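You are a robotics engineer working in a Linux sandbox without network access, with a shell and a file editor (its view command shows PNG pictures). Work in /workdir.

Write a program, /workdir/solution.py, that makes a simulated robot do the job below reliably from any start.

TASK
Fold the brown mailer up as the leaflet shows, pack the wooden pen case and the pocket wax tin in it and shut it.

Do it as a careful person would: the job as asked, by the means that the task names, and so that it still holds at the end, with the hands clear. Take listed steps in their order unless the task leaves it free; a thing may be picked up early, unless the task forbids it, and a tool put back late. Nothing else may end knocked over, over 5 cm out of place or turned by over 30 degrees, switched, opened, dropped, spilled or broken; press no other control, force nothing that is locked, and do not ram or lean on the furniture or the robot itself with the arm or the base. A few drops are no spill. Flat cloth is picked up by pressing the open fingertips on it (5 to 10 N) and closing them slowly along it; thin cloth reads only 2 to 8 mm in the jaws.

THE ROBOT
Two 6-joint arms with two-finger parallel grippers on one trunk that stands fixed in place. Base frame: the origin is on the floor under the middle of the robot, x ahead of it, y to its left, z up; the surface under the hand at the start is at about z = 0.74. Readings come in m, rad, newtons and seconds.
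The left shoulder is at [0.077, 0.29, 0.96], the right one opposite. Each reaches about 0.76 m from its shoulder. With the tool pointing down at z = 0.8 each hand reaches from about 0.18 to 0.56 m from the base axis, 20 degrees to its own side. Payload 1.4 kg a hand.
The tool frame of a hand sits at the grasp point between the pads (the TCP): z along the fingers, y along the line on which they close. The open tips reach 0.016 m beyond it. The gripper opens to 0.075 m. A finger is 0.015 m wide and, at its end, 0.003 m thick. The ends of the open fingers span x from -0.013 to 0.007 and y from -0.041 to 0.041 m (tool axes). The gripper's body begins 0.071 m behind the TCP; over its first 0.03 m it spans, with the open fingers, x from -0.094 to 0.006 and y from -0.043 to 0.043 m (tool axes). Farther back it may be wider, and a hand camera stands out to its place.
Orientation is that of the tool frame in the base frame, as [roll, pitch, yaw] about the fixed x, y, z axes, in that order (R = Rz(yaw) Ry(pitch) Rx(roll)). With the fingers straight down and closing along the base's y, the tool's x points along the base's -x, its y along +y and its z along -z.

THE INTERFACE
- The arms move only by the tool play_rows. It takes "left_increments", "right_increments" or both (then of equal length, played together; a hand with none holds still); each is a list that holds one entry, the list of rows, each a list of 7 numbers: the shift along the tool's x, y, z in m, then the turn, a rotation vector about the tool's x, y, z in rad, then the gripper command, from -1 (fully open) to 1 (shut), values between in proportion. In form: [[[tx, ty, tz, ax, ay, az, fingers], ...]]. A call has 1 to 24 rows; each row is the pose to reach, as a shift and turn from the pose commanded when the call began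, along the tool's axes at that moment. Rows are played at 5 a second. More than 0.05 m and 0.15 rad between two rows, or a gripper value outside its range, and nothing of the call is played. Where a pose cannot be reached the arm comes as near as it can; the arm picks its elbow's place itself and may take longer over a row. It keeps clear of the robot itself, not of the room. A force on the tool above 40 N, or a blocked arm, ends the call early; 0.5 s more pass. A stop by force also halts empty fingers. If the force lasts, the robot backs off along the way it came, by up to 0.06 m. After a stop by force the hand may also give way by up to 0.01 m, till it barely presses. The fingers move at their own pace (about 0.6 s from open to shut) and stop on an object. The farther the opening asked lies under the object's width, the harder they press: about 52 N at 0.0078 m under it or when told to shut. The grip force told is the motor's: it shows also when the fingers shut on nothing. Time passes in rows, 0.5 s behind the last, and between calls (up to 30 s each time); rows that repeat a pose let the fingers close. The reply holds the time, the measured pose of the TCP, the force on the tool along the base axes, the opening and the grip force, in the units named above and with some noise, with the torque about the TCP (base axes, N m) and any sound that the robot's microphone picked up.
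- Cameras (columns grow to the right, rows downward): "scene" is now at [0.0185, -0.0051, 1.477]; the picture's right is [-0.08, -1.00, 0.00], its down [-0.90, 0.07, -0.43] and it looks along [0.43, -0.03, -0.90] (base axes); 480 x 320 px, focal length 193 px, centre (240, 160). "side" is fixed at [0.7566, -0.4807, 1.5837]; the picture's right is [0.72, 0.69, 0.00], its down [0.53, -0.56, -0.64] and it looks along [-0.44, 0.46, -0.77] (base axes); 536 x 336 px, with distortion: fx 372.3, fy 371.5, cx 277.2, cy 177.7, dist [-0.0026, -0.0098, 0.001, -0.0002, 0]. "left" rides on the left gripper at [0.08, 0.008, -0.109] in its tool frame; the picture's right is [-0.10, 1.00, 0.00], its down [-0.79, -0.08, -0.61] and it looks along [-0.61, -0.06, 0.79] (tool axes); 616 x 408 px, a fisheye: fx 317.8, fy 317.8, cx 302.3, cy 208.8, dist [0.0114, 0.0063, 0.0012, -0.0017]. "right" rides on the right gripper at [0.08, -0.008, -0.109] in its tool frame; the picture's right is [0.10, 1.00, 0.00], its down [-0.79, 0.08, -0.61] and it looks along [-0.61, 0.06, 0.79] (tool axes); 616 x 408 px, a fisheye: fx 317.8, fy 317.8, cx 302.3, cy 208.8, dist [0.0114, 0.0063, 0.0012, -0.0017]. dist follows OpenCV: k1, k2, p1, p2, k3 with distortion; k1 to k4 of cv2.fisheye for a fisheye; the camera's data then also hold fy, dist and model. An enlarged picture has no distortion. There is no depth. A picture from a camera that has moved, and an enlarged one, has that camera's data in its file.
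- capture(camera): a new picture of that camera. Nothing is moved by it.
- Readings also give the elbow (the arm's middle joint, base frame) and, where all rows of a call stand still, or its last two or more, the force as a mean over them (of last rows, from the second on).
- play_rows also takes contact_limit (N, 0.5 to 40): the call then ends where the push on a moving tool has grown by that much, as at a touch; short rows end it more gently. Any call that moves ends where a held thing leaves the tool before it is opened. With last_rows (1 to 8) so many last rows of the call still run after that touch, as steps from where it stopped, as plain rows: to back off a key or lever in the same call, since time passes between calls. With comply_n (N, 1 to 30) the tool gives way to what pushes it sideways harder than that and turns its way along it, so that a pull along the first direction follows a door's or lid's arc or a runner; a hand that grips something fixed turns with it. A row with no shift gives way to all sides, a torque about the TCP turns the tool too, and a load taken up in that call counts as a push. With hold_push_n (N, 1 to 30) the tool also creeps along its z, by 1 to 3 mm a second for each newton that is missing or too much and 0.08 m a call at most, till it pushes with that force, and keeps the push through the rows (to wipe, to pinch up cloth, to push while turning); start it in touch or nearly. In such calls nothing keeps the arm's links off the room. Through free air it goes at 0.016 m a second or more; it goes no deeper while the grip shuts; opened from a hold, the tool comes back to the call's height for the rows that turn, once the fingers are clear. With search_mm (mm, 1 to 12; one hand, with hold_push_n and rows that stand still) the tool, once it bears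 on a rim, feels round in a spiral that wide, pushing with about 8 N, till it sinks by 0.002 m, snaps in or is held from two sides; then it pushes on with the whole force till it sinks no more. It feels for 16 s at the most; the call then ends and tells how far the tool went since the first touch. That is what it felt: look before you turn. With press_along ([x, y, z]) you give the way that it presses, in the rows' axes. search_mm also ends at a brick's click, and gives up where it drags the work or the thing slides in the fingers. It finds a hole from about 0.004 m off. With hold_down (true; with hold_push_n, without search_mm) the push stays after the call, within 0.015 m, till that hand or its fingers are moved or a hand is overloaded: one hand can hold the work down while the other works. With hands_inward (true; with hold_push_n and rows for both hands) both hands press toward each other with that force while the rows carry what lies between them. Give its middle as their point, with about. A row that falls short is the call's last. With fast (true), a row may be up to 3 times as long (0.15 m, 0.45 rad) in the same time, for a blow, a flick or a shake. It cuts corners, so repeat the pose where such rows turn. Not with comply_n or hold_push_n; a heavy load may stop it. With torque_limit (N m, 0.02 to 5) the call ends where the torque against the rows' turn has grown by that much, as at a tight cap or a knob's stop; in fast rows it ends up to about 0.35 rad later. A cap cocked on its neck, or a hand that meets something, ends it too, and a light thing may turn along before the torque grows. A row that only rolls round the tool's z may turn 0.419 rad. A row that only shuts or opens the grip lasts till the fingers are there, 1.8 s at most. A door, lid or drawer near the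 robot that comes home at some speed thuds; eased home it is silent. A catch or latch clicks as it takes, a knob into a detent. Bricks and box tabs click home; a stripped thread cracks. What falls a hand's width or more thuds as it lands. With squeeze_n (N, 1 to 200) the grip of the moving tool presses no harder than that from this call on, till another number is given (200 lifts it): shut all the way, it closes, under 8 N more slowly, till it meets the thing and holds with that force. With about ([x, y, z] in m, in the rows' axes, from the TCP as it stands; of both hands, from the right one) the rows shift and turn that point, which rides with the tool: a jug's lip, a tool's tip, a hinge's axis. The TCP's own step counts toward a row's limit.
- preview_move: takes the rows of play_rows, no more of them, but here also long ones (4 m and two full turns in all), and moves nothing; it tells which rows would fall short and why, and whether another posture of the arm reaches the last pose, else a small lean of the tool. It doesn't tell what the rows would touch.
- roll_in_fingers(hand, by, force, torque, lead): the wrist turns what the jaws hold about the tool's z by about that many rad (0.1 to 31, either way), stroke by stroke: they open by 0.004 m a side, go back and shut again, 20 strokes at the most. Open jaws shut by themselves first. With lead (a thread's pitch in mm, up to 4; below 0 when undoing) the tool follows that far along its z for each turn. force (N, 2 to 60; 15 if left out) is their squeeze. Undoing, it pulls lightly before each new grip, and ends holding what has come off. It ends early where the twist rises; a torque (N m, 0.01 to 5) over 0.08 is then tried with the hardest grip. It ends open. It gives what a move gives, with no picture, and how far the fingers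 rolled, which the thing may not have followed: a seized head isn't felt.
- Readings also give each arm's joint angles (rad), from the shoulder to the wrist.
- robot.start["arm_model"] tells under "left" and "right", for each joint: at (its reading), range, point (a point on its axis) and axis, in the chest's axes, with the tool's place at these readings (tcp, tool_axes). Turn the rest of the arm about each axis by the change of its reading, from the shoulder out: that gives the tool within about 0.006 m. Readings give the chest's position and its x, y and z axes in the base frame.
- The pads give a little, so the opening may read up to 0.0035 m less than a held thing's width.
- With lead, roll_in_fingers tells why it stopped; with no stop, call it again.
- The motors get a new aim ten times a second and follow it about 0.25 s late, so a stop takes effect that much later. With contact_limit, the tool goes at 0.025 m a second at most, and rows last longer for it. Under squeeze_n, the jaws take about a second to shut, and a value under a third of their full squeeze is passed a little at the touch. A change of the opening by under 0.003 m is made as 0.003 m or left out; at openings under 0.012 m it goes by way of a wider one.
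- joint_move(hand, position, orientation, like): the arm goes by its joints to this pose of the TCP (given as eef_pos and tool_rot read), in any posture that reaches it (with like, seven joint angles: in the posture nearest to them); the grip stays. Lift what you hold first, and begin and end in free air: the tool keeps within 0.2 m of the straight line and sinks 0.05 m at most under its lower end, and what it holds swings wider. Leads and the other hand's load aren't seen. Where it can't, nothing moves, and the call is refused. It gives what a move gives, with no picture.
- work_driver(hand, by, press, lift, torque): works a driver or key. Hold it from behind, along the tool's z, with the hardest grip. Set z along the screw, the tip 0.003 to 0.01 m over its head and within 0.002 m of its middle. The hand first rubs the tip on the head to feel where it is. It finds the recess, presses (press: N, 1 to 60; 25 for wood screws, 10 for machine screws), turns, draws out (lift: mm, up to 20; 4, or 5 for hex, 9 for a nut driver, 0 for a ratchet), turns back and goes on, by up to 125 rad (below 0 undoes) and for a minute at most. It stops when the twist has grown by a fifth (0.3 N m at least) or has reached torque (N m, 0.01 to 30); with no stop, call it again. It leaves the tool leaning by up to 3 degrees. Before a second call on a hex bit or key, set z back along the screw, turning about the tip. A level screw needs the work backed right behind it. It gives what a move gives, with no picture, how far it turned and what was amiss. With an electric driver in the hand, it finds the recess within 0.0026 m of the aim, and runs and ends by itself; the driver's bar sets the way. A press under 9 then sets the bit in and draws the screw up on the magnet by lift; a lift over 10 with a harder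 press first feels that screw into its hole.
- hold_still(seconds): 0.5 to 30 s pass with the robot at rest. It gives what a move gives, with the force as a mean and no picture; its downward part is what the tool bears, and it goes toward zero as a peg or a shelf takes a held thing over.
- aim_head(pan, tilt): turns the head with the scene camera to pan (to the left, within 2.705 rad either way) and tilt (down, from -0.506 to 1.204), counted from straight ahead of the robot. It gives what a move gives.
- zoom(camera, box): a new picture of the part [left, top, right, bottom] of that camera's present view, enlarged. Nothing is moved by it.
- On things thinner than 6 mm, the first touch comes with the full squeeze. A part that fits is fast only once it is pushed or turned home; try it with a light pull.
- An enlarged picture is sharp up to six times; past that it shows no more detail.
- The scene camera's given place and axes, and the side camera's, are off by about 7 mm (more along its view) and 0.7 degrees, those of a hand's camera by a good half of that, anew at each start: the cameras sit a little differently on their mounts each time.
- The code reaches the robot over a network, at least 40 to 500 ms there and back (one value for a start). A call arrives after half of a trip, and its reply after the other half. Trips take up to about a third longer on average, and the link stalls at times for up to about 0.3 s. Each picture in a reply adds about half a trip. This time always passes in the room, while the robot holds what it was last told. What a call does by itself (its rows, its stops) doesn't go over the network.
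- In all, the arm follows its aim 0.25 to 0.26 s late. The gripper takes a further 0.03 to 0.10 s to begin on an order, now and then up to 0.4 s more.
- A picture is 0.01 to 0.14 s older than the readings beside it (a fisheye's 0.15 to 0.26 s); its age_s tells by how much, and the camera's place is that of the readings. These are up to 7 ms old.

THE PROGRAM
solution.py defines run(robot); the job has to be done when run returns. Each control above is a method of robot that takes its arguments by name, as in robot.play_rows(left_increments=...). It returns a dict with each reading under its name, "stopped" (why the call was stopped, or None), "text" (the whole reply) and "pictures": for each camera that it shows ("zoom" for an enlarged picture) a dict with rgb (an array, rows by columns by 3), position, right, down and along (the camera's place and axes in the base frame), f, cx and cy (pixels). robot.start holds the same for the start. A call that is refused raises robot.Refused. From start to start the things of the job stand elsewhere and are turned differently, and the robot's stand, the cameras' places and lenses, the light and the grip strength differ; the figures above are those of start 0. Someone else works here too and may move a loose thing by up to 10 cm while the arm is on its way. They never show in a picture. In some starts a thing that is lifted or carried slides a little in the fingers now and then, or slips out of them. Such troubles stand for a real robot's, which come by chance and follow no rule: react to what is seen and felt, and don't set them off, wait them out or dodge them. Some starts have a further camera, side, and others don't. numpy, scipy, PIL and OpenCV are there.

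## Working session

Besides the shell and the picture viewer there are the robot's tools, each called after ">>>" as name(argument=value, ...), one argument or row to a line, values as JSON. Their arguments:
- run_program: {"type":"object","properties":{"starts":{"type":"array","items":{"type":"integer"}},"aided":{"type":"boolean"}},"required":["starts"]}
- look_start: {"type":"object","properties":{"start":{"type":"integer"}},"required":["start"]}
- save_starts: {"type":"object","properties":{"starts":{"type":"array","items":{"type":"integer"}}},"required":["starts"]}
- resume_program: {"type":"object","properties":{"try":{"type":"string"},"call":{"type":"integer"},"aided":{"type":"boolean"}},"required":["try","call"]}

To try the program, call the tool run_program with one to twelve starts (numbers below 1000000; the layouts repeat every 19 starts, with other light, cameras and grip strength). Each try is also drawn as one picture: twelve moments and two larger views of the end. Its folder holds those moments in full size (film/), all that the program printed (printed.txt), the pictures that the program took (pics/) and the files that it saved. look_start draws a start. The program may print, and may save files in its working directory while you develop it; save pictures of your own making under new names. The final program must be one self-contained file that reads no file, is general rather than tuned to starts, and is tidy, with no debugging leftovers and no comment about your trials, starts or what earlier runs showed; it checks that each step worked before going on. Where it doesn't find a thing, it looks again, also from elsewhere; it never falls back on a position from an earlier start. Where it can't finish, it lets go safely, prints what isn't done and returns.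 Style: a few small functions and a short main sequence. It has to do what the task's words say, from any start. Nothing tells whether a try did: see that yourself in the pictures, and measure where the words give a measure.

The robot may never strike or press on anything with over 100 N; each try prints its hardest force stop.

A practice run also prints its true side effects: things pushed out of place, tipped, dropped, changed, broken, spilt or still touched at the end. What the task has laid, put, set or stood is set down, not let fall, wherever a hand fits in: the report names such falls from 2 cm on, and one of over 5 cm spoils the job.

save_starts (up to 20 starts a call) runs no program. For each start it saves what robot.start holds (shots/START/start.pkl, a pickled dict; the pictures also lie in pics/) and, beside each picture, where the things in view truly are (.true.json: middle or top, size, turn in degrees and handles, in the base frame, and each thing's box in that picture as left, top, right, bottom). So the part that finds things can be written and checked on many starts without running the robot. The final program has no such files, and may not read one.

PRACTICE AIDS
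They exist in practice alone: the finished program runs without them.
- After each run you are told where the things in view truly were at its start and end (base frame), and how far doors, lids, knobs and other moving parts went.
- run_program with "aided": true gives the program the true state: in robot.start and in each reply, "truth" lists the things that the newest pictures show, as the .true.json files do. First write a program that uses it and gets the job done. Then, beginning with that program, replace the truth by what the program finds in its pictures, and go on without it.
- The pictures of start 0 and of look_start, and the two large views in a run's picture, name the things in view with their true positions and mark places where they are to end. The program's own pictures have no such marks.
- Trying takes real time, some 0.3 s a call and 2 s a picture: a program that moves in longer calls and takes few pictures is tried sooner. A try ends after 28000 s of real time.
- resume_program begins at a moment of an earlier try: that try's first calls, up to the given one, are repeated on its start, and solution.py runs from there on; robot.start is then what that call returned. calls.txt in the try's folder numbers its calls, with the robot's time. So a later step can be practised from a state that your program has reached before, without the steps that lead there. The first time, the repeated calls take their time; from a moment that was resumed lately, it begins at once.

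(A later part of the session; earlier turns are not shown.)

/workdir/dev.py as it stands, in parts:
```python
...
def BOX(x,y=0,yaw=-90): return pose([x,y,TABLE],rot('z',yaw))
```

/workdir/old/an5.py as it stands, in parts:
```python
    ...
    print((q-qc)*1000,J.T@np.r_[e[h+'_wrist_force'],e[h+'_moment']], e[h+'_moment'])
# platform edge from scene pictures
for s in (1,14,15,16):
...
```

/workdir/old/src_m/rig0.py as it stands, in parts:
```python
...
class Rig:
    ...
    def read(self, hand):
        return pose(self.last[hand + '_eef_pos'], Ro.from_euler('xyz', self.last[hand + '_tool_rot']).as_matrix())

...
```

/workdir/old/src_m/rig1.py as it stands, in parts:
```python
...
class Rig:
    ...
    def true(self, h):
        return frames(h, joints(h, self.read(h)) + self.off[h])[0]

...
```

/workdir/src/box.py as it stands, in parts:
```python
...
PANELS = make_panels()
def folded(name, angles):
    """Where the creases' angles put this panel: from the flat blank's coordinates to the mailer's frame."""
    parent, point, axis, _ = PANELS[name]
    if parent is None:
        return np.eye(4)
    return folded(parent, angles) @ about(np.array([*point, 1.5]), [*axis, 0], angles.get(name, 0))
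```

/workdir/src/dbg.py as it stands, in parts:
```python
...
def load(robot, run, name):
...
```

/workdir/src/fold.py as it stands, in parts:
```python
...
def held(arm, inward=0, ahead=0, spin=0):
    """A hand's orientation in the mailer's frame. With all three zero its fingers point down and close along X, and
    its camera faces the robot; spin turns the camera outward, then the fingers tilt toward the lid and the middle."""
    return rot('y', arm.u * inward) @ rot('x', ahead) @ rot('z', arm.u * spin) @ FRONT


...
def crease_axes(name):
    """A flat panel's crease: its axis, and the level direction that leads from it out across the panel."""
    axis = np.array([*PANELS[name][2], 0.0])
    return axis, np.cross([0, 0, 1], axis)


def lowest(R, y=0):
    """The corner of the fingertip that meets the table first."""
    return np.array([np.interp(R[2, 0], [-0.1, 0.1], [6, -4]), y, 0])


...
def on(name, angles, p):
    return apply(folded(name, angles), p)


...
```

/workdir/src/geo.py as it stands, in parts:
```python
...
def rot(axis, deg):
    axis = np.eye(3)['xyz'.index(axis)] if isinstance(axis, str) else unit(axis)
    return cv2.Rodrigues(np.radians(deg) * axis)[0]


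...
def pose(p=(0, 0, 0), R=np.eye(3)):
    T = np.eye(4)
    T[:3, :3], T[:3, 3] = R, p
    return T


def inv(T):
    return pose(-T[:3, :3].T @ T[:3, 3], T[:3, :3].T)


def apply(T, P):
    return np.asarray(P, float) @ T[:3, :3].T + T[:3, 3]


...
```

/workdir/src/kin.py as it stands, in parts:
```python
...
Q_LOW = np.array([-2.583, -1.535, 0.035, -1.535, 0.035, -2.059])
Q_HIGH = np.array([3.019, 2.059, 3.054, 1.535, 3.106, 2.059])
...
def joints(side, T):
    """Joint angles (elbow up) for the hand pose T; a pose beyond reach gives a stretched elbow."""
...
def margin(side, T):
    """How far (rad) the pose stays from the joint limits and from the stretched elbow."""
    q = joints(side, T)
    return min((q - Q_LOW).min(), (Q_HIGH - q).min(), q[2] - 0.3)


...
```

```bash
cd /workdir && cat src/fold.py src/dbg.py src/e5.py src/e6.py dev.py
```

```text
# ---------------------------------------------------------------- folding

FRONT = rot('z', 90) @ DOWN


def held(arm, inward=0, ahead=0, spin=0):
    """A hand's orientation in the mailer's frame. With all three zero its fingers point down and close along X, and
    its camera faces the robot; spin turns the camera outward, then the fingers tilt toward the lid and the middle."""
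    return rot('y', arm.u * inward) @ rot('x', ahead) @ rot('z', arm.u * spin) @ FRONT


def raised(T, mm):
    return pose([0, 0, mm]) @ T


def parked(arm):
    return pose([290, 400 * arm.side, 930], DOWN)


def park(rig, *arms):
    rig.play({arm: arm.line(parked(arm), pace=42) for arm in arms})


def hand_view(rig, arm):
    view = View(rig.call('capture', camera=arm.name)['pictures'][arm.name])
    view.T = arm.now() @ inv(arm.read) @ view.T @ arm.mount
    return view


def refind_flat(rig, arm, reaches=(25, 12, 6, 3, 3)):
    view = hand_view(rig, arm)
    camera, _, count = fit_rim(view, inv(rig.box) @ view.T, reaches, slide, 3)
    rig.box = view.T @ inv(camera)
    return count


def let_up(rig, *arms, height=25):
    for arm in arms:
        arm.force = np.zeros(3)
    rig.play({arm: arm.line(raised(arm.aim, 3), raised(arm.aim, height), pace=12) for arm in arms})


def drag(rig, goal, spots):
    """Slides the blank to this pose under one fingertip of each hand."""
    turn = {arm: held(arm, 15, 10, 60) for arm in rig.arms}
    stand = rot('z', -90)

    def tip(arm, box, z):
        return pose(apply(box, [*spots[arm.name], z]), stand @ turn[arm])

    for arm in rig.arms:
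        arm.width = 0
    rig.play({arm: arm.line(tip(arm, rig.box, 60), tip(arm, rig.box, 12)) for arm in rig.arms})
    for arm in rig.arms:
        rig.settle(arm); show(rig, arm, 'over')
    rig.play({arm: arm.line(tip(arm, rig.box, 3), pace=6) for arm in rig.arms})
    for arm in rig.arms:
        arm.force = np.array([0, 0, -10.])
    rig.play({arm: [arm.aim] * 2 for arm in rig.arms})
    for arm in rig.arms:
        arm.force[:2] = 5 * unit(tip(arm, goal, 3)[:2, 3] - arm.aim[:2, 3])
        show(rig, arm, 'pressed')
    rig.play({arm: [tip(arm, box, 3) for box in steps(rig.box, goal, 8, 3)] for arm in rig.arms})
    rig.box = goal
    for arm in rig.arms: show(rig, arm, 'dragged')
    let_up(rig, *rig.arms)


def crease_axes(name):
    """A flat panel's crease: its axis, and the level direction that leads from it out across the panel."""
    axis = np.array([*PANELS[name][2], 0.0])
    return axis, np.cross([0, 0, 1], axis)


def lowest(R, y=0):
    """The corner of the fingertip that meets the table first."""
    return np.array([np.interp(R[2, 0], [-0.1, 0.1], [6, -4]), y, 0])


def pry(rig, arm, name, edge, R, lean, newtons=22, squeeze=10):
    """Lifts a flat flap. One fingertip presses the card down beyond the crease; the other stands on the table, grips
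    the flap's edge and takes it up as the hand leans in."""
    axis, out = crease_axes(name)
    R = rot(axis, -2.3) @ R
    tip = lowest(R, -37 * np.sign(R[:, 1] @ out))
    spot = np.array([*edge, 0]) - 69.5 * out
    rig.go(arm, rig.at(spot + [0, 0, 70], R, tip), rig.at(spot + [0, 0, 12], R, tip), width=75, squeeze_n=squeeze)
    rig.settle(arm); show(rig, arm, 'over')
    rig.go(arm, rig.at(spot + [0, 0, 3], R, tip), pace=5)
    rig.press(arm, newtons / 2, tip * [1, 0.3, 1])
    rig.press(arm, newtons, tip * [1, 0.5, 1]); show(rig, arm, 'pressed')
    hand_view(rig, arm)
    rig.grip(arm, 0, squeeze); show(rig, arm, 'gripped')
    arm.point = tip = tip * [1, arm.opening / 75, 1]
    p = apply(inv(rig.box) @ arm.aim, tip)
    for a in np.linspace(0, lean, 4)[1:]:
        rig.go(arm, rig.at(p, rot(axis, a) @ R, tip), pace=8); show(rig, arm, 'lean')
    hand_view(rig, arm)
    rig.grip(arm, min(arm.opening + 10, 75))
    rig.press(arm, 3, tip)
    let_up(rig, arm, height=50); show(rig, arm, 'open')


def hold(rig, arm, spot, R, newtons=14):
    """Presses the card down on the table with shut fingers."""
    tip = lowest(R)
    rig.go(arm, rig.at([*spot, 110], R, tip), rig.at([*spot, 14], R, tip), width=0)
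    rig.settle(arm, 2)
    rig.go(arm, rig.at([*spot, 4], R, tip), pace=5)
    rig.press(arm, newtons, tip); show(rig, arm, 'hold')


def on(name, angles, p):
    return apply(folded(name, angles), p)


def sweep_back(rig, arm, top):
    u, R = arm.u, held(arm, 55, 12)
    rig.go(arm, rig.at([u * 160, 185, 60], R), rig.at([u * 158, 185, 12], R), width=0)
    rig.settle(arm)
    rig.go(arm, rig.at([u * 156, 185, 2], R), pace=5)
    rig.press(arm, 3); show(rig, arm, 'down')
    rig.go(arm, rig.at([u * 120, 185, 2], R), pace=6); show(rig, arm, 'under')
    hand_view(rig, arm)
    arm.force = np.zeros(3)
    for part in np.array_split(np.linspace(0, top, 25)[1:], 5):
        path = [rig.at(on('lid', {'back': a, 'lid': min(a / 2, 12)}, [u * np.interp(a, [0, 15, 45], [115, 100, 82]), 185, -5]), R) for a in part]
        rig.go(arm, *path, pace=14); show(rig, arm, f'a{part[-1]:.0f}')
    peek(rig)
import pickle, time, glob
OUT = open('out.txt', 'w', buffering=1)
np.set_printoptions(precision=1, suppress=True, linewidth=220)
LOG = []
NAMES = {'front wall': 'front', 'back wall': 'back', 'lid': 'lid', 'tuck flap': 'tuck'}
for _e in ('left', 'right'):
    NAMES.update({f'{_e} {a}': f'{_e} {b}' for a, b in [('front ear', 'front ear'), ('back ear', 'back ear'), ('outer wall', 'outer'), ('wall top', 'top'), ('inner wall', 'inner'), ('lid wing', 'wing')]})


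def say(*a):
    print(*a, file=OUT)


_call = Rig.call


def _logged(self, control, **kw):
    r = _call(self, control, **kw)
    self.n = getattr(self, 'n', 0) + 1
    self.last = {k: v for k, v in r.items() if k != 'pictures'} if 'left_eef_pos' in r else {**getattr(self, 'last', {}), 'truth': r.get('truth')}
    if not hasattr(self, 'tr'): self.tr, self.things = {}, {}
    self.fresh = set()
    for t in r.get('truth') or []:
        self.things[t['name']] = t
        if 'now' in t:
            self.tr[NAMES[t['name'][13:]]] = t['now']; self.fresh.add(NAMES[t['name'][13:]])
    for l in r['text'].split('\n'):
        if 'out of reach' in l or 'sound' in l or 'heard' in l or 'click' in l: say(self.n, '!!', l[:300])
    if r.get('stopped'): say(self.n, 'STOPPED', r['stopped'])
    if r.get('pictures'):
        LOG.append(dict(n=self.n, control=control, kw=kw, pictures=r['pictures'], tr=dict(self.tr), fresh=set(self.fresh), things=dict(self.things), box=self.box.copy(), angles=dict(self.angles),
                        arms=[dict(vars(a)) for a in self.arms], extra={k: getattr(self, k) for k in ('head', 'truth0', 'box0') if hasattr(self, k)}))
    return r


Rig.call = _logged


def short(n):
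    return ''.join(w[0] for w in n.split()) if ' ' in n else n


def truth_pose(rig):
    t = rig.things['brown mailer']
    return pose([t['centre'][0] * 1000, t['centre'][1] * 1000, TABLE], rot('z', t['yaw']))


def truth_box(rig):
    return rig.box0 @ inv(rig.truth0) @ truth_pose(rig)


def state(rig):
    if not rig.things: return ''
    d = inv(rig.box) @ truth_box(rig) if hasattr(rig, 'box0') else np.eye(4)
    t = rig.things['brown mailer']
    return ' '.join('%s%s%.0f' % (short(k), '=' if k in rig.fresh else '~', v) for k, v in rig.tr.items() if abs(v) > .9) + ' box%+.0f,%+.0f,%+.0f' % (d[0, 3], d[1, 3], heading(d)) + (' tilt%d' % t['tilt'] if t['tilt'] else '')


def show(rig, arm, tag=''):
    T = arm.now()
    R = rig.box[:3, :3].T
    say(rig.n, tag, arm.name[0], apply(inv(rig.box), T[:3, 3]), 'e', R @ (T - arm.aim)[:3, 3], np.degrees(R @ rotvec(T[:3, :3] @ arm.aim[:3, :3].T)),
        'F', (R @ rig.last[arm.name + '_wrist_force']).round().astype(int), 'w%.1f' % arm.opening, state(rig))


def save(rig, name=None):
    pickle.dump(LOG, open('log.pkl', 'wb'))
    if name:
        pickle.dump(({k: ('View', vars(v)) if isinstance(v, View) else v for k, v in vars(rig).items() if k not in ('robot', 'arms', 'left', 'right')}, [vars(a) for a in rig.arms]), open(f'state_{name}.pkl', 'wb'))
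        say('STATE', name, 'call', rig.n)


def load(robot, run, name):
    rig = Rig(robot)
    d, arms = pickle.load(open(glob.glob(f'/workdir/runs/{run:03d}_*/state_{name}.pkl')[0], 'rb'))
    for k, v in d.items():
        if isinstance(v, tuple) and len(v) == 2 and isinstance(v[0], str) and v[0] == 'View':
            d[k] = View.__new__(View); vars(d[k]).update(v[1])
    vars(rig).update(d)
    for a, v in zip(rig.arms, arms): vars(a).update(v)
    return rig


def peek(rig, p=(0, 0, 30), half=75):
    u = rig.scene.pixels(apply(rig.box, p))
    rig.call('zoom', camera='scene', box=[int(u[0] - half), int(u[1] - half / 1.5), int(u[0] + half), int(u[1] + half / 1.5)])


def guarded(rig, f, *a):
    try:
        f(rig, *a)
    except Trouble as e:
        say('TROUBLE', e)
    except Exception:
        import traceback; say('\n'.join(l[:150] for l in traceback.format_exc().split('\n') if '~~' not in l and '^^' not in l))
    save(rig)
def begin(rig):
    park(rig, *rig.arms)
    rig.call('aim_head', pan=0, tilt=1.1)
    rig.scene = View(rig.call('capture', camera='scene')['pictures']['scene'])
    rig.box, score = find_blank(rig.scene)
    surveys = []
    for arm in rig.arms:
        surveys.append(survey(rig, arm))
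        park(rig, arm)
    calibrate(rig, surveys)
    rig.scene.T = rig.box @ fit_rim(rig.scene, inv(find_blank(rig.scene)[0]) @ rig.scene.T, (3, 3), slide, 3)[0]
    if rig.things: rig.box0, rig.truth0 = rig.box, truth_pose(rig)
    for arm in rig.arms: say(arm.zero * 1000, arm.mount[:3, 3])
    save(rig, 'cal')


def main(rig):
    begin(rig)
    L, R = rig.arms
    drag(rig, pose([410, 0, TABLE], rot('z', -90)), {'left': (-130, 0), 'right': (130, 0)})
    park(rig, R)
    rig.go(L, rig.at([-110, 60, 110], held(L, 10, 10)), width=75)
    say(refind_flat(rig, L), state(rig))
    save(rig, 'placed')
    pry(rig, L, (-88, 85), 72, held(L, 0, 15), 42)
    hand_view(rig, L); say(state(rig))
    save(rig, 'pried')


def run(robot):
    guarded(Rig(robot), main)
def main(rig):
    L, R = rig.arms
    peek(rig)
    say(refind_flat(rig, L), state(rig))
    pry(rig, L, 'left wing', (-142, 188), held(L, 0, 32), 40)
    save(rig, 'pried')
    hold(rig, R, (60, -5), held(R, 45, 5))
    rig.go(L, rig.at([-130, 120, 110], held(L, 30, 20)), width=75)
    say(refind_flat(rig, L), state(rig))
    save(rig, 'held')
    sweep_back(rig, L, 120)
    rig.settle(L); show(rig, L, 'settled')
    save(rig, 'over')
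    rig.go(L, rig.box @ pose([0, 110, 30]) @ inv(rig.box) @ L.aim, pace=10); show(rig, L, 'back')
    rig.call('hold_still', seconds=10); show(rig, L, 'wait')
    peek(rig)
    save(rig, 'back')


def run(robot):
    guarded(load(robot, 18, 'placed'), main)
import sys,json,glob,pickle,os,time
for f in ('geo','kin','cam','box','flat'): exec(open(f'/workdir/src/{f}.py').read())
np.set_printoptions(precision=1,suppress=True,linewidth=200)
def loadpic(p):
    p=p.replace('.png','')
    d=json.load(open(p+'.json')); d['rgb']=cv2.imread(p+'.png')[:,:,::-1].copy(); return d
for f in ('rig','calib','fold'): exec(open(f'/workdir/src/{f}.py').read())
class FakeArm:
    def __init__(s,name): s.name,s.side,s.u=name,SIDE[name],-SIDE[name]
L,R=FakeArm('left'),FakeArm('right')
def BOX(x,y=0,yaw=-90): return pose([x,y,TABLE],rot('z',yaw))
```

View /workdir/start0/pics/000_scene.png

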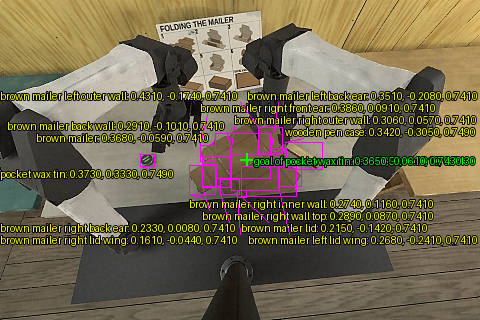

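View /workdir/start0/pics/000_side.png

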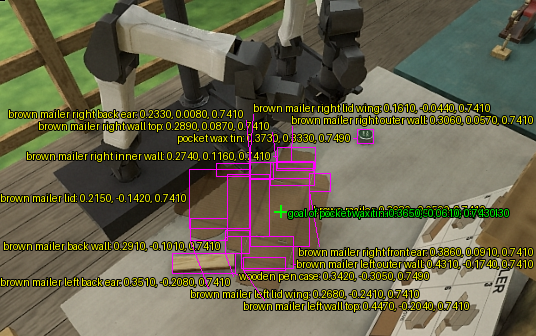

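```bash
cd /workdir && cat runs/020_*/out.txt; ls runs; ls my; cat src/e7.py
```

```text
126  box+1,-3,+1
72 over l [-109.4  190.2   11.5] e [ 0.2 -2.9 -2.1] [-0.7  0.1 -0.6] F [ 1  7 -3] w74.9  box+1,-3,+1
75 pressed l [-112.2  185.9   -2.7] e [-2.6 -7.2 -7.3] [-0.7  1.6 -1.3] F [-1 -6 27] w74.9  box+1,-3,+1
77 gripped l [-111.   186.8   -2.6] e [-1.4 -6.3 -7.3] [-0.4  1.4 -1.4] F [-2 -5 27] w65.5  box+0,-3,+1
78 lean l [-105.5  189.6    9.3] e [ 2.8 -3.5 -2.8] [-0.9 -0.  -1.7] F [-3 -9 28] w64.6 lw=16 box+0,-3,+1
79 lean l [-102.1  190.4   18.3] e [ 3.3 -2.7 -0.7] [-0.8  0.1 -0.8] F [-3 -6 26] w60.7 lw=33 box+0,-3,+1
80 lean l [-102.6  190.4   22.1] e [-1.8 -2.7 -2.9] [-0.8  0.8  0.1] F [-2  1 24] w48.2 lw=42 box+0,-4,+1
84 open l [-103.1  200.1   83.7] e [-2.3  7.   8.6] [ 1.2  1.6 -0.4] F [ 2  5 -2] w58.3 lw=14 box+1,-3,+1
STATE pried call 84
90 hold r [61.7  2.2  1.8] e [ 1.5  3.2 -2.5] [ 2.2 -0.2  0.6] F [ 0  2 16] w0.0 lw=14 box+1,-3,+1
97 lw=14 box-13,-5,+0
STATE held call 92
98 down l [-157.7  188.     0.5] e [-1.7  3.  -1.5] [0.9 0.7 0.2] F [ 0 -1  6] w0.0 lw=14 box-13,-5,+0
99 under l [-143.7  195.9    1.8] e [-23.7  10.9  -0.2] [0.2 1.6 3. ] F [-8  6  3] w0.0 lw=14 box-13,-5,+0
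101 a25 l [-106.6  173.2   42.4] e [-12.6   3.4 -19.7] [-1.   2.7  1.9] F [-2 10 -5] w0.0 back=13 lid=5 lw=53 box-13,-3,-1
102 a50 l [-101.8  146.7   86.6] e [-19.8  13.  -17.3] [0.6 3.8 3.4] F [-5  9 -4] w0.0 back=39 lid=7 lw=54 box-11,-0,-3
103 a75 l [-83.   92.7 123.2] e [-1.   9.5 -3.3] [1.1 2.  1.6] F [ 0  5 -1] w0.0 back=12 lid=-1 lw=41 box-11,-0,-3
104 a100 l [-84.9  31.  123.9] e [-2.9  2.9 -1.7] [-0.5  1.2  1.3] F [ 0  5 -2] w0.0 back=12 lid~-1 lw~41 box-11,-0,-3
105 a120 l [-83.1 -12.2 107.8] e [-1.1  0.5 -0.3] [-0.8  0.4  0.7] F [-1  5 -3] w0.0 back=12 lid~-1 lw~41 box-11,-0,-3
106 settled l [-83.1 -12.2 107.8] e [-1.1  0.5 -0.3] [-0.8  0.4  0.7] F [-1  5 -3] w0.0 back=12 lid~-1 lw~41 box-11,-0,-3
STATE over call 106
107 back l [-81.2  97.5 138.9] e [0.8 0.2 0.8] [ 0.7  0.2 -0.3] F [ 1 -7  0] w0.0 back=12 lid=-1 lw=40 box-11,-0,-3
108 wait l [-81.9  97.6 138.8] e [0.1 0.2 0.7] [ 0.4  0.2 -0.3] F [ 0 -6  1] w0.0 back=12 lid=-1 lw=40 box-11,-0,-3
STATE back call 109
002_start14
003_start15
004_start15
005_start15
006_start15
007_start15
008_start15
009_start12
009_start15
009_start7
010_start15
011_start15
012_start15
013_start15
014_start15
015_start1
016_start1
017_start1
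018_start1
019_start1
020_start1
a.png
b.png
cal.pkl
f_017_left.png
f_019_left.png
f_021_left.png
f_023_left.png
f_026_left.png
f_028_left.png
f_030_left.png
f_033_left.png
f_035_left.png
f_038_left.png
f_041_left.png
f_043_left.png
f_046_left.png
f_048_left.png
f_051_left.png
f_055_right.png
f_057_right.png
f_059_right.png
f_061_right.png
f_064_right.png
f_066_right.png
f_068_right.png
f_071_right.png
f_073_right.png
f_076_right.png
f_079_right.png
f_081_right.png
f_084_right.png
f_086_right.png
f_089_right.png
rect.png
s0.png
scene_0.png
scene_10.png
def main(rig):
    L, R = rig.arms
    for name, Rh, w, N, dy in (('shut', held(L, 0, 0, 90), 0, 8, 60), ('shut tilt', held(L, 25, 0, 90), 0, 8, -60), ('light', held(L, 0, 0, 90), 0, 4, 60), ('open', held(L, 0, 0, 90), 60, 8, -60)):
        rig.box = truth_box(rig)
        rig.go(L, rig.at([-10, 60, 50], Rh), rig.at([-10, 60, 12], Rh), width=w); rig.settle(L)
        rig.go(L, rig.at([-10, 60, 3], Rh), pace=5); rig.press(L, N); show(rig, L, name)
        for k in range(1, 5):
            rig.go(L, rig.at([-10, 60 + dy * k / 4, 3], Rh), pace=4); show(rig, L)
        let_up(rig, L)


def run(robot):
    guarded(load(robot, 18, 'placed'), main)
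```

```bash
cd /workdir && cat runs/019_*/out.txt | cut -c1-130; python3 - <<'E'
import json,glob
for s in range(19):
    t=json.load(open(glob.glob(f'shots/{s}/pics/*scene.true.json')[0]))
    t=t if isinstance(t,list) else t.get('things',t)
    d={x['name']:x for x in t}
    m=d['brown mailer']
    print(s,[round(v*1000) for v in m['centre'][:2]],m['yaw'],[(k[:10],[round(v*1000) for v in d[k]['centre'][:2]],d[k].get('yaw')) for k in d if 'mailer' not in k and 'goal' not in k])
E
```

```text
72 shut l [-7.  61.6  5.1] e [3.  1.6 2.1] [ 0.  -1.1 -0.6] F [ 2  1 11] w0.0  box+0,+0,+0
73  l [-7.  62.7  5. ] e [  3.  -12.3   2. ] [-2.4 -0.4 -0.6] F [-5 -7 10] w0.0  box+0,+0,+0
74  l [-6.8 64.3  5.4] e [  3.2 -25.7   2.4] [-5.1 -0.1 -0.5] F [ -4 -10  10] w0.0  box+0,+0,+0
75  l [-14.2  64.9  -3.7] e [ -4.2 -40.1  -6.7] [-8.4  1.6 -0.3] F [-2 -8  8] w0.0  box+0,+7,+0
76  l [-4.8 83.7 14. ] e [  5.2 -36.3  11. ] [-5.3 -1.5 -0.3] F [ 2 -3 13] w0.0  box+1,+13,+0
82 shut tilt l [-10.7  60.8   6.2] e [-0.7  0.8  3.2] [-0.1 -0.1  0.8] F [ 1 -1 11] w0.0  box+0,+0,+0
83  l [-7.8 59.1  6.8] e [ 2.2 14.1  3.8] [ 2.5 -0.6  1. ] F [2 6 6] w0.0  box+0,+0,+0
84  l [-7.4 57.7  7. ] e [ 2.6 27.7  4. ] [ 5.5 -0.8  1.1] F [2 7 5] w0.0  box+0,+0,+0
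85  l [-8.7 47.   7.1] e [ 1.3 32.   4.1] [ 6.2 -0.8  1.3] F [1 7 3] w0.0  box-1,-9,+0
86  l [-9.  30.2  7.2] e [ 1.  30.2  4.2] [ 6.3 -0.5  1.5] F [1 7 5] w0.0  box-0,-21,+0
93 light l [-6.9 59.4  5.5] e [ 3.1 -0.6  2.5] [-0.3 -0.6 -0.9] F [ 3  4 10] w0.0  box+0,+0,+0
94  l [-8.9 62.6  5.4] e [  1.1 -12.4   2.4] [-2.6 -0.  -0.6] F [-5 -9  6] w0.0  box+0,+0,+0
95  l [-8.7 69.5  5.5] e [  1.3 -20.5   2.5] [-4.2  0.2 -0.7] F [ -5 -10   6] w0.0  box+0,+5,+1
96  l [-8.2 84.6  5.6] e [  1.8 -20.4   2.6] [-4.2 -0.  -0.6] F [ -6 -11   6] w0.0  box-1,+17,+1
97  l [-11.3 107.2  -6.3] e [ -1.3 -12.8  -9.3] [-3.3 -0.8 -0.6] F [-1 -2  1] w0.0  box+2,+30,+0
104 open l [-5.5 59.2  5.2] e [ 4.5 -0.8  2.2] [-0.  -1.3  0.7] F [-2 -4 11] w59.5  box+0,+0,+0
105  l [-3.8 56.6  6.8] e [ 6.2 11.6  3.8] [ 1.3 -2.3  0.4] F [ 5 10  7] w59.3  box+0,+0,+0
106  l [-4.1 48.7  7.9] e [ 5.9 18.7  4.9] [ 3.2 -2.3  0.4] F [4 8 7] w59.3  box-0,-7,+0
107  l [-4.  34.8  8.1] e [ 6.  19.8  5.1] [ 3.4 -1.9  0.5] F [4 9 6] w59.3  box-0,-18,-1
108  l [-4.6 20.3  8. ] e [ 5.4 20.3  5. ] [ 3.6 -2.2  0.3] F [4 8 8] w59.3  box-0,-31,-1
0 [368, -59] 118.0 [('wooden pen', [342, -305], 48.0), ('pocket wax', [373, 333], -54.0)]
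1 [460, -1] -90.0 [('wooden pen', [541, -450], -139.0), ('pocket wax', [590, 239], 50.0)]
2 [320, -12] -112.0 [('wooden pen', [464, -359], -121.0), ('pocket wax', [360, 274], -146.0)]
3 [280, 19] -116.0 [('wooden pen', [442, -284], 14.0), ('pocket wax', [260, 337], -70.0)]
4 [319, -26] -118.0 [('wooden pen', [489, -323], 89.0), ('pocket wax', [215, 151], 122.0)]
5 [304, 71] -81.0 [('wooden pen', [396, -252], 43.0), ('pocket wax', [427, 306], -113.0)]
6 [279, 38] -79.0 [('wooden pen', [428, -215], 75.0), ('pocket wax', [400, 462], -120.0)]
7 [389, 54] -110.0 [('wooden pen', [513, -333], 112.0), ('pocket wax', [412, 376], 33.0)]
8 [314, -37] -119.0 [('wooden pen', [581, -398], -3.0), ('pocket wax', [303, 249], -26.0)]
9 [466, 34] -60.0 [('wooden pen', [515, -293], 63.0), ('pocket wax', [484, 287], -41.0)]
10 [330, -75] -65.0 [('wooden pen', [548, -292], 152.0), ('pocket wax', [385, 184], 154.0)]
11 [319, -72] -118.0 [('wooden pen', [482, -352], 95.0), ('pocket wax', [524, 225], -117.0)]
12 [409, -20] -69.0 [('wooden pen', [356, -307], -23.0), ('pocket wax', [475, 335], 130.0)]
13 [351, -37] -113.0 [('wooden pen', [497, -336], -144.0), ('pocket wax', [355, 334], 133.0)]
14 [415, 169] -99.0 [('wooden pen', [546, -199], 156.0), ('pocket wax', [476, 464], 130.0)]
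15 [350, 56] -104.0 [('wooden pen', [527, -205], 79.0), ('pocket wax', [469, 436], -19.0)]
16 [491, -49] 88.0 [('wooden pen', [369, -378], 63.0), ('pocket wax', [549, 339], 68.0)]
17 [389, 115] -136.0 [('wooden pen', [376, -150], 111.0), ('pocket wax', [313, 411], 109.0)]
18 [333, 7] -122.0 [('wooden pen', [516, -309], 93.0), ('pocket wax', [429, 295], -140.0)]
```

```bash
cd /workdir && cat > chk.py <<'E'
"""Offline clearance checks: hand model (fingertip frame, mm) against the panels, the table and the platform."""
exec(open('/workdir/dev.py').read())
from scipy.spatial import ConvexHull
SECT=[(0,-5,2.5),(-25,-26,7.5),(-55,-56,17),(-73,-94,24),(-87,-94,27)]
def boxpts(x,y,z): return np.array([(a,b,c) for a in x for b in y for c in z],float)
def hand_pieces(w):
    P={}
    for s in (1,-1):
        sec=[boxpts((x,7),(s*w/2,s*(w/2+t)),(z,)) for z,x,t in SECT]
        P['tip%+d'%s]=np.vstack(sec[:2]); P['mid%+d'%s]=np.vstack(sec[1:3]); P['base%+d'%s]=np.vstack(sec[2:])
    P['rail']=boxpts((-94,6),(-48,48),(-87,-117))
    P['wrist']=np.array([(-44+33*np.cos(a),33*np.sin(a),z) for a in np.arange(12)*np.pi/6 for z in (-117,-215)])
    P['cam']=apply(pose([80,0,-125],rot('y',-38)),boxpts((-21,21),(-21,21),(-24,2)))
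    P['stalk']=boxpts((-10,75),(-12,12),(-135,-160))
    return P
_H={}
def hulls(w):
    w=round(w)
    if w not in _H: _H[w]={k:(v,np.unique(ConvexHull(v).equations.round(5),axis=0)) for k,v in hand_pieces(w).items()}
    return _H[w]
def fill(poly,step=3):
    poly=np.array(poly,np.float32); out=[]
    for a,b in zip(poly,np.roll(poly,-1,0)): out+=[a+(b-a)*u for u in np.linspace(0,1,int(np.linalg.norm(b-a)/2)+2)]
    lo,hi=poly.min(0),poly.max(0)
    out+=[(x,y) for x in np.arange(lo[0],hi[0],step) for y in np.arange(lo[1],hi[1],step) if cv2.pointPolygonTest(poly,(float(x),float(y)),False)>0]
    return np.c_[np.array(out),np.full(len(out),1.5)]
PP={k:fill(v[3]) for k,v in PANELS.items()}
def sh(n): return ''.join(w[0] for w in n.split()) if ' ' in n else n
def clear(T,w,angles,box=None):
    """{(panel, piece): clearance}; T is the hand pose in the mailer's frame."""
    out={}; H=hulls(w)
    for n,P in PP.items():
        Q=apply(inv(T)@folded(n,angles),P)
        for k,(v,E) in H.items(): out[sh(n),k]=(Q@E[:,:3].T+E[:,3]).max(1).min()-1.5
    for k,(v,E) in H.items():
        out['table',k]=apply(T,v)[:,2].min()
        if box is not None:
            W=apply(box@T,v); out['platform',k]=np.max([W[:,0]-160,W[:,2]-890,865-W[:,2]],0).min()
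    return out
def report(arm,seq,box,lim=8,skip=(),tag=''):
    """seq: (T, width, angles) triples. Prints the least reach margin and the clearances under lim."""
    worst={}; m=[]
    for i,(T,w,a) in enumerate(seq):
        m.append(min(margin(arm.side,b@T) for b in (box if isinstance(box,list) else [box])))
        for (p,k),d in clear(T,w,a,box[0] if isinstance(box,list) else box).items():
            if (p,k[:3]) in skip or (p,) in skip or k[:3] in skip: continue
            if d<worst.get(p,(lim,))[0]: worst[p]=(d,k,i)
    print(tag,'m%.2f@%d'%(min(m),np.argmin(m)),' '.join('%s:%s%+.0f@%d'%(p,k,d,i) for p,(d,k,i) in worst.items()))
def around(x,y=0,dx=20,dy=30,da=5): return [BOX(x+a,y+b,-90+c) for a in (-dx,dx) for b in (-dy,dy) for c in (-da,da)]
def at(p,R,tip=(0,0,0)): return pose(p,R)@pose(-np.array(tip,float))
E
cat > t1.py <<'E'
exec(open('chk.py').read())
print('hold, back wall')
for inw,ah,sp in ((55,20,(75,-20)),(45,20,(75,-20)),(45,30,(75,-10)),(55,10,(75,-30)),(45,15,(75,-30)),(50,25,(70,-20))):
    Rr=held(R,inw,ah); T=at([*sp,3],Rr,lowest(Rr))
    report(R,[(T,0,{'back':a,'lid':6}) for a in (0,90,105,122)],around(320,dx=40),15,[('floor','tip'),('table','tip'),('ro','tip')],(inw,ah,sp))
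print('fork')
for inw,ah,rmax in ((65,20,90),(65,10,90),(70,15,80),(65,25,100)):
    seq=[]
    for a in range(0,121,15):
        ang={'back':a,'lid':min(a/4,8),'left wing':25}
        Rr=held(L,inw,ah)@rot('z',min(a,rmax)); tip=[0,37.5*-np.sign(held(L,inw,ah)[2,1]),0]
        seq.append((at(on('lid',ang,[-72,185,0])+[0,0,4*(a==0)],Rr,tip),75,ang))
    report(L,seq,around(320,dx=40),8,[],(inw,ah,rmax))
print('front pry')
for X,inw,lean in ((-75,30,40),(-75,40,40),(-85,35,40),(-40,30,40),(-85,45,40),(-85,20,40)):
  for back in (90,):
    seq=[]; axis,out=crease_axes('front'); Rr=held(L,inw,0,90); tip=lowest(Rr,-26*np.sign(Rr[:,1]@out))
    for a in (0,lean/2,lean): seq.append((at([X,-56,3],rot(axis,a)@Rr,tip),52,{'back':back,'front':a}))
    report(L,seq,around(400),8,[('floor',),('front',),('table','tip')],(X,inw,lean,back))
E
python3 t1.py
```

```text
hold, back wall
(55, 20, (75, -20)) m0.01@0 floor:mid-1+5@0 ro:mid-1+7@0 rt:rail+5@0 ri:rail+6@0 table:mid-1+10@0 rw:rail-11@3 rbe:base-1+2@3
(45, 20, (75, -20)) m0.11@0 floor:mid-1+8@0 ro:mid-1+10@0 table:mid-1+14@0 rw:rail-16@3 rbe:base-1+5@3 back:mid+1+12@3 lid:rail+11@3
(45, 30, (75, -10)) m0.02@0 floor:mid-1+7@0 ro:mid-1+9@0 rt:rail+13@0 table:mid-1+13@0 platform:wrist-1@0 rw:rail-16@3 back:mid+1+14@3 lid:rail+11@3 rbe:mid+1+11@3
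(55, 10, (75, -30)) m0.21@0 floor:mid-1+7@0 ro:mid-1+7@0 rt:rail+7@0 ri:rail+7@0 table:mid-1+11@0 rbe:base-1-9@3 rw:rail-14@3 back:mid+1+13@3
(45, 15, (75, -30)) m0.15@0 floor:mid-1+8@0 ro:mid-1+11@0 table:mid-1+15@0 platform:cam+13@0 rbe:base-1+4@3 rw:rail-16@2 back:mid+1+15@3 lid:rail+10@3
(50, 25, (70, -20)) m-0.03@0 floor:mid-1+6@0 rfe:rail+12@0 ro:rail+9@0 rt:rail+11@0 table:mid-1+12@0 platform:wrist+5@0 rw:rail-16@3 lid:rail+15@3 rbe:base-1+9@3
fork
(65, 20, 90) m-0.16@8 lid:mid+1-6@6 lw:base+1-12@4 table:tip+1+1@0 tuck:mid+1-0@6 platform:rail+0@8
(65, 10, 90) m-0.06@8 lid:tip+1-5@4 lw:base+1-11@0 table:tip+1+1@0 tuck:mid+1+1@6 platform:base-1+4@8
(70, 15, 80) m-0.14@8 lid:tip+1-5@5 lw:mid+1-8@0 table:tip+1+1@0 tuck:tip+1+5@6 platform:base-1-2@8
(65, 25, 100) m-0.21@8 lid:mid+1-5@7 lw:base+1-11@0 table:tip+1+0@0 tuck:mid+1-2@7 platform:mid-1-1@8
front pry
(-75, 30, 40, 90) m0.14@2 lid:rail-1@2 lw:wrist-19@2
(-75, 40, 40, 90) m0.22@2 lid:rail-2@2 lw:wrist-8@2
(-85, 35, 40, 90) m0.17@2 lid:rail-2@2 lo:tip+1+6@2 lw:wrist-14@2
(-40, 30, 40, 90) m0.14@2 lid:wrist-22@2 tuck:wrist-18@2 lw:wrist-22@2
(-85, 45, 40, 90) m0.24@2 lfe:tip+1+7@0 lo:tip+1+4@2 lid:rail-0@2 lw:rail-2@2
(-85, 20, 40, 90) m-0.01@2 lid:wrist-19@2 tuck:wrist-14@2 lw:wrist-24@2
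```

```bash
cd /workdir && cat >> chk.py <<'E'
def which(arm,T):
    q=joints(arm.side,T); m=np.minimum(q-Q_LOW,Q_HIGH-q); m[2]=min(m[2],q[2]-.3); return 'j%d%s'%(m.argmin()+1,'-' if q[m.argmin()]<(Q_LOW+Q_HIGH)[m.argmin()]/2 else '+')
def report(arm,seq,box,lim=8,skip=(),tag=''):
    worst={}; m=[]; box=box if isinstance(box,list) else [box]
    for i,(T,w,a) in enumerate(seq):
        m.append(min((margin(arm.side,b@T),i,which(arm,b@T)) for b in box))
        for (p,k),d in clear(T,w,a,box[0]).items():
            if (p,k[:3]) in skip or p in skip or k[:3] in skip: continue
            if d<worst.get(p,(lim,))[0]: worst[p]=(d,k,i)
    print(tag,'m%.2f@%d%s'%min(m),' '.join('%s:%s%+.0f@%d'%(p,k,d,i) for p,(d,k,i) in worst.items()))
def outer_tip(Rr,w,direction): return np.array([0,w/2*np.sign(Rr[:,1]@direction),0])
E
cat > t1.py <<'E'
exec(open('chk.py').read())
print('hold A')
for inw,ah,sp in ((45,15,(75,-25)),(45,10,(75,-30)),(40,15,(70,-20)),(50,10,(75,-35))):
    Rr=held(R,inw,ah); T=at([*sp,3],Rr,lowest(Rr))
    report(R,[(T,0,{'back':a,'lid':6}) for a in (0,60,90)],around(320,dx=40),15,['floor','table','ro','rt','ri'],(inw,ah,sp))
print('fork')
for inw,ah,k in ((65,10,1),(65,0,1),(65,10,.8),(65,5,.8),(60,5,.8)):
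    seq=[]
    for a in range(0,91,15):
        ang={'back':a,'lid':min(a/4,8),'left wing':25}
        Rr=held(L,inw,ah)@rot('z',a*k); tip=outer_tip(held(L,inw,ah),75,[0,0,-1])
        seq.append((at(on('lid',ang,[-72,185,0])+[0,0,4*(a==0)],Rr,tip),75,ang))
    report(L,seq,around(320,dx=40),8,[],(inw,ah,k))
print('front pry')
for X,inw,lean in ((-60,30,45),(-60,40,45),(-40,35,45),(-60,40,55)):
    seq=[]; axis,out=crease_axes('front'); Rr=held(L,inw,0,90); tip=lowest(Rr,-30*np.sign(Rr[:,1]@out))
    for a in (0,lean/2,lean): seq.append((at([X,-56,3],rot(axis,a)@Rr,tip),60,{'back':60,'front':a}))
    report(L,seq,around(400),15,['floor','front','table','lo','lfe'],(X,inw,lean))
print('hold C')
for inw,ah,sp in ((45,15,(75,0)),(45,10,(75,-5)),(45,25,(75,10)),(35,20,(70,5)),(45,20,(80,5))):
    Rr=held(R,inw,ah); T=at([*sp,3],Rr,lowest(Rr))
    report(R,[(T,0,{'back':60,'front':a}) for a in (0,60,90,122)],around(400),15,['floor','table','ro','rt','ri'],(inw,ah,sp))
for inw,sp in ((35,(70,20)),(40,(70,20))):
    Rr=held(R,inw,0,90); T=at([*sp,3],Rr,lowest(Rr))
    report(R,[(T,0,{'back':60,'front':a}) for a in (0,60,90,122)],around(400),15,['floor','table','ro','rt','ri'],(inw,90,sp))
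print('front swing')
for X,inw,ah0,w in ((-55,25,35,75),(-55,25,30,40),(-55,15,35,50),(-55,30,40,50)):
    seq=[]
    for a in (17,35,50,70,90,105,122):
        ang={'back':60,'front':a}
        Rr=rot('x',np.interp(a,[35,110],[ah0,0]))@held(L,inw,0,90); tip=outer_tip(Rr,w,[0,-1,0])
        p=on('front',ang,[X,-105,0]) if a>40 else on('front',ang,[X,-119,0])+rot('x',ah0)@[0,0,-12]
        seq.append((at(p,Rr,tip),w,ang))
    report(L,seq,around(400),10,[],(X,inw,ah0,w))
print('hold D')
for inw,ah,sp in ((30,10,(190,-10)),(45,10,(150,-20)),(30,0,(200,-20))):
    Rr=held(R,inw,ah); T=at([*sp,3],Rr,lowest(Rr))
    report(R,[(T,0,{'back':a,'front':90,'lid':6}) for a in (60,90,122)],around(400),15,['floor','table','ro','rt','ri'],(inw,ah,sp))
print('back push')
for inw,ah,Y,X in ((55,0,150,-75),(55,10,160,-75),(45,0,170,-75),(60,-10,150,-75),(60,0,110,-80)):
    seq=[]
    for a in (60,75,90,105,122):
        ang={'back':a,'front':90,'lid':5*(Y>120),'left wing':15}; Rr=held(L,inw,ah)
        seq.append((at(on('lid',ang,[X,Y,-1]),Rr,[7,0,0]),0,ang))
    report(L,seq,around(400),10,[],(inw,ah,Y,X))
E
python3 t1.py
```

```text
hold A
(45, 15, (75, -25)) m0.17@0j3+ platform:cam+13@0 rbe:base-1+11@2 rw:base+1+1@2
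(45, 10, (75, -30)) m0.23@0j3+ platform:cam+7@0 lid:rail+15@2 rbe:base-1+4@2 rw:rail-2@2
(40, 15, (70, -20)) m0.22@0j3+ platform:cam+7@0 lid:rail+8@2 rbe:base-1+8@2 rw:base+1-4@2
(50, 10, (75, -35)) m0.20@0j3+ platform:cam+15@0 rbe:base-1+5@2 rw:rail+3@2
fork
(65, 10, 1) m0.20@6j3+ lid:tip+1-5@4 lw:base+1-11@0 table:tip+1+1@0 tuck:mid+1+1@6
(65, 0, 1) m-0.05@0j3- lid:tip+1-5@3 lw:base+1-11@0 table:tip+1+2@0 tuck:mid+1+2@4
(65, 10, 0.8) m0.27@6j3+ lid:tip+1-5@4 lw:base+1-11@0 table:tip+1+1@0 tuck:mid+1+6@4
(65, 5, 0.8) m0.36@6j3+ lid:tip+1-5@3 lw:base+1-11@0 table:tip+1+1@0 tuck:tip+1+7@4
(60, 5, 0.8) m0.41@6j3+ lid:tip+1-5@3 lw:base+1-12@1 table:tip+1+2@0 tuck:tip+1+5@4
front pry
(-60, 30, 45) m-0.04@2j4+ 
(-60, 40, 45) m0.10@2j4+ 
(-40, 35, 45) m0.06@2j4+ 
(-60, 40, 55) m-0.30@2j4+ back:base+1+10@2 lid:base+1+10@2 lw:wrist+12@2
hold C
(45, 15, (75, 0)) m0.68@0j3+ rbe:base-1+12@0 front:mid+1+8@3 rfe:base+1+5@3
(45, 10, (75, -5)) m0.76@0j3+ rbe:base-1+6@0 rw:base+1+15@0 front:mid+1+8@3 rfe:base+1+7@3
(45, 25, (75, 10)) m0.55@0j3+ front:mid+1+7@3 rfe:base+1+1@3
(35, 20, (70, 5)) m0.67@0j3+ front:base+1+6@3 rfe:base-1+3@3
(45, 20, (80, 5)) m0.61@0j3+ front:mid+1+9@3 rfe:base+1+5@3
(35, 90, (70, 20)) m0.79@0j6- 
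(40, 90, (70, 20)) m0.77@0j6- rfe:rail+13@3
front swing
(-55, 25, 35, 75) m0.25@0j3+ front:tip-1-3@2 table:tip-1+4@0
(-55, 25, 30, 40) m0.27@0j3+ front:tip-1-4@2 table:tip-1+4@0
(-55, 15, 35, 50) m0.35@0j3+ front:tip-1-3@2 table:tip-1+5@0
(-55, 30, 40, 50) m0.12@0j3+ front:tip-1-2@2 table:tip-1+5@0 platform:rail+10@1
hold D
(30, 10, (190, -10)) m0.74@0j3+ 
(45, 10, (150, -20)) m0.66@0j3+ 
(30, 0, (200, -20)) m0.81@0j4+ 
back push
(55, 0, 150, -75) m0.01@0j3- lid:tip-1-5@0 lw:base-1-12@0
(55, 10, 160, -75) m0.60@0j5- lid:tip-1-5@0 lw:base-1-13@0
(45, 0, 170, -75) m-0.05@0j3- lid:tip-1-4@0 lw:mid-1-8@0
(60, -10, 150, -75) m-0.14@2j4+ lid:tip-1-2@0 lw:tip-1-2@0
(60, 0, 110, -80) m0.46@0j3- back:tip-1-4@0 lid:tip-1-4@0 lbe:tip+1-3@0 lw:base-1-8@0
```

```bash
cd /workdir && cat > t1.py <<'E'
exec(open('chk.py').read())
base={'back':90,'front':90,'left wing':15}
for wall,s in (('back',1),('front',-1)):
  print(wall)
  for inw,ah,sp in ((55,0,0),(55,15,0),(60,20,0),(50,30,0),(45,0,90),(40,15,45),(50,15,30)):
    seq=[]; n=f'left {wall} ear'; Rr=held(L,inw,ah,sp)
    for a in (0,25,50,75,100,128):
        ang={**base,n:a}
        if wall=='front': ang['left back ear']=97
        seq.append((at(on(n,ang,[-137,s*80,-5]),Rr,[1,0,0]),0,ang))
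    report(L,seq,around(380),10,[],(inw,ah,sp))
E
python3 t1.py
```

```text
back
(55, 0, 0) m0.57@0j4+ lbe:tip-1-1@0 lw:rail-13@5 back:mid-1-1@5
(55, 15, 0) m0.58@1j5- lbe:tip-1-4@0 lw:rail-9@5 back:mid-1+9@5
(60, 20, 0) m0.50@4j4- lbe:tip+1-4@0 lw:rail-1@5
(50, 30, 0) m0.36@4j3+ lbe:tip-1-5@1 lw:rail-6@5
(45, 0, 90) m0.51@0j6- lbe:tip-1-2@0 lw:rail-16@5 lid:rail-14@5 tuck:rail+4@5
(40, 15, 45) m0.63@3j3+ lbe:tip-1-4@0 lw:rail-16@5 lid:base-1-8@5 back:mid+1+9@5
(50, 15, 30) m0.59@4j3+ lbe:tip-1-4@0 lo:tip+1+10@0 lw:rail-16@5 floor:tip+1+10@5 back:mid+1+9@5 lid:rail+2@5
front
(55, 0, 0) m0.53@0j3+ lfe:tip-1-4@0 lbe:tip-1+0@5 lw:rail-13@5
(55, 15, 0) m0.25@0j3+ lfe:tip-1-4@0 lbe:tip-1+8@5 lw:rail-2@5
(60, 20, 0) m0.15@0j4- lfe:tip-1-4@0 lw:rail+9@5
(50, 30, 0) m0.03@0j3+ lfe:tip-1-3@0 front:mid-1+3@5
(45, 0, 90) m0.40@0j3+ lfe:tip+1-2@0
(40, 15, 45) m0.26@0j3+ lfe:tip+1-5@0 lw:rail-7@4 front:mid-1+5@5
(50, 15, 30) m0.25@0j3+ lfe:tip-1-4@0 lw:base+1-5@5 floor:tip+1+10@5 front:mid-1+8@5 lbe:tip+1+7@5
```

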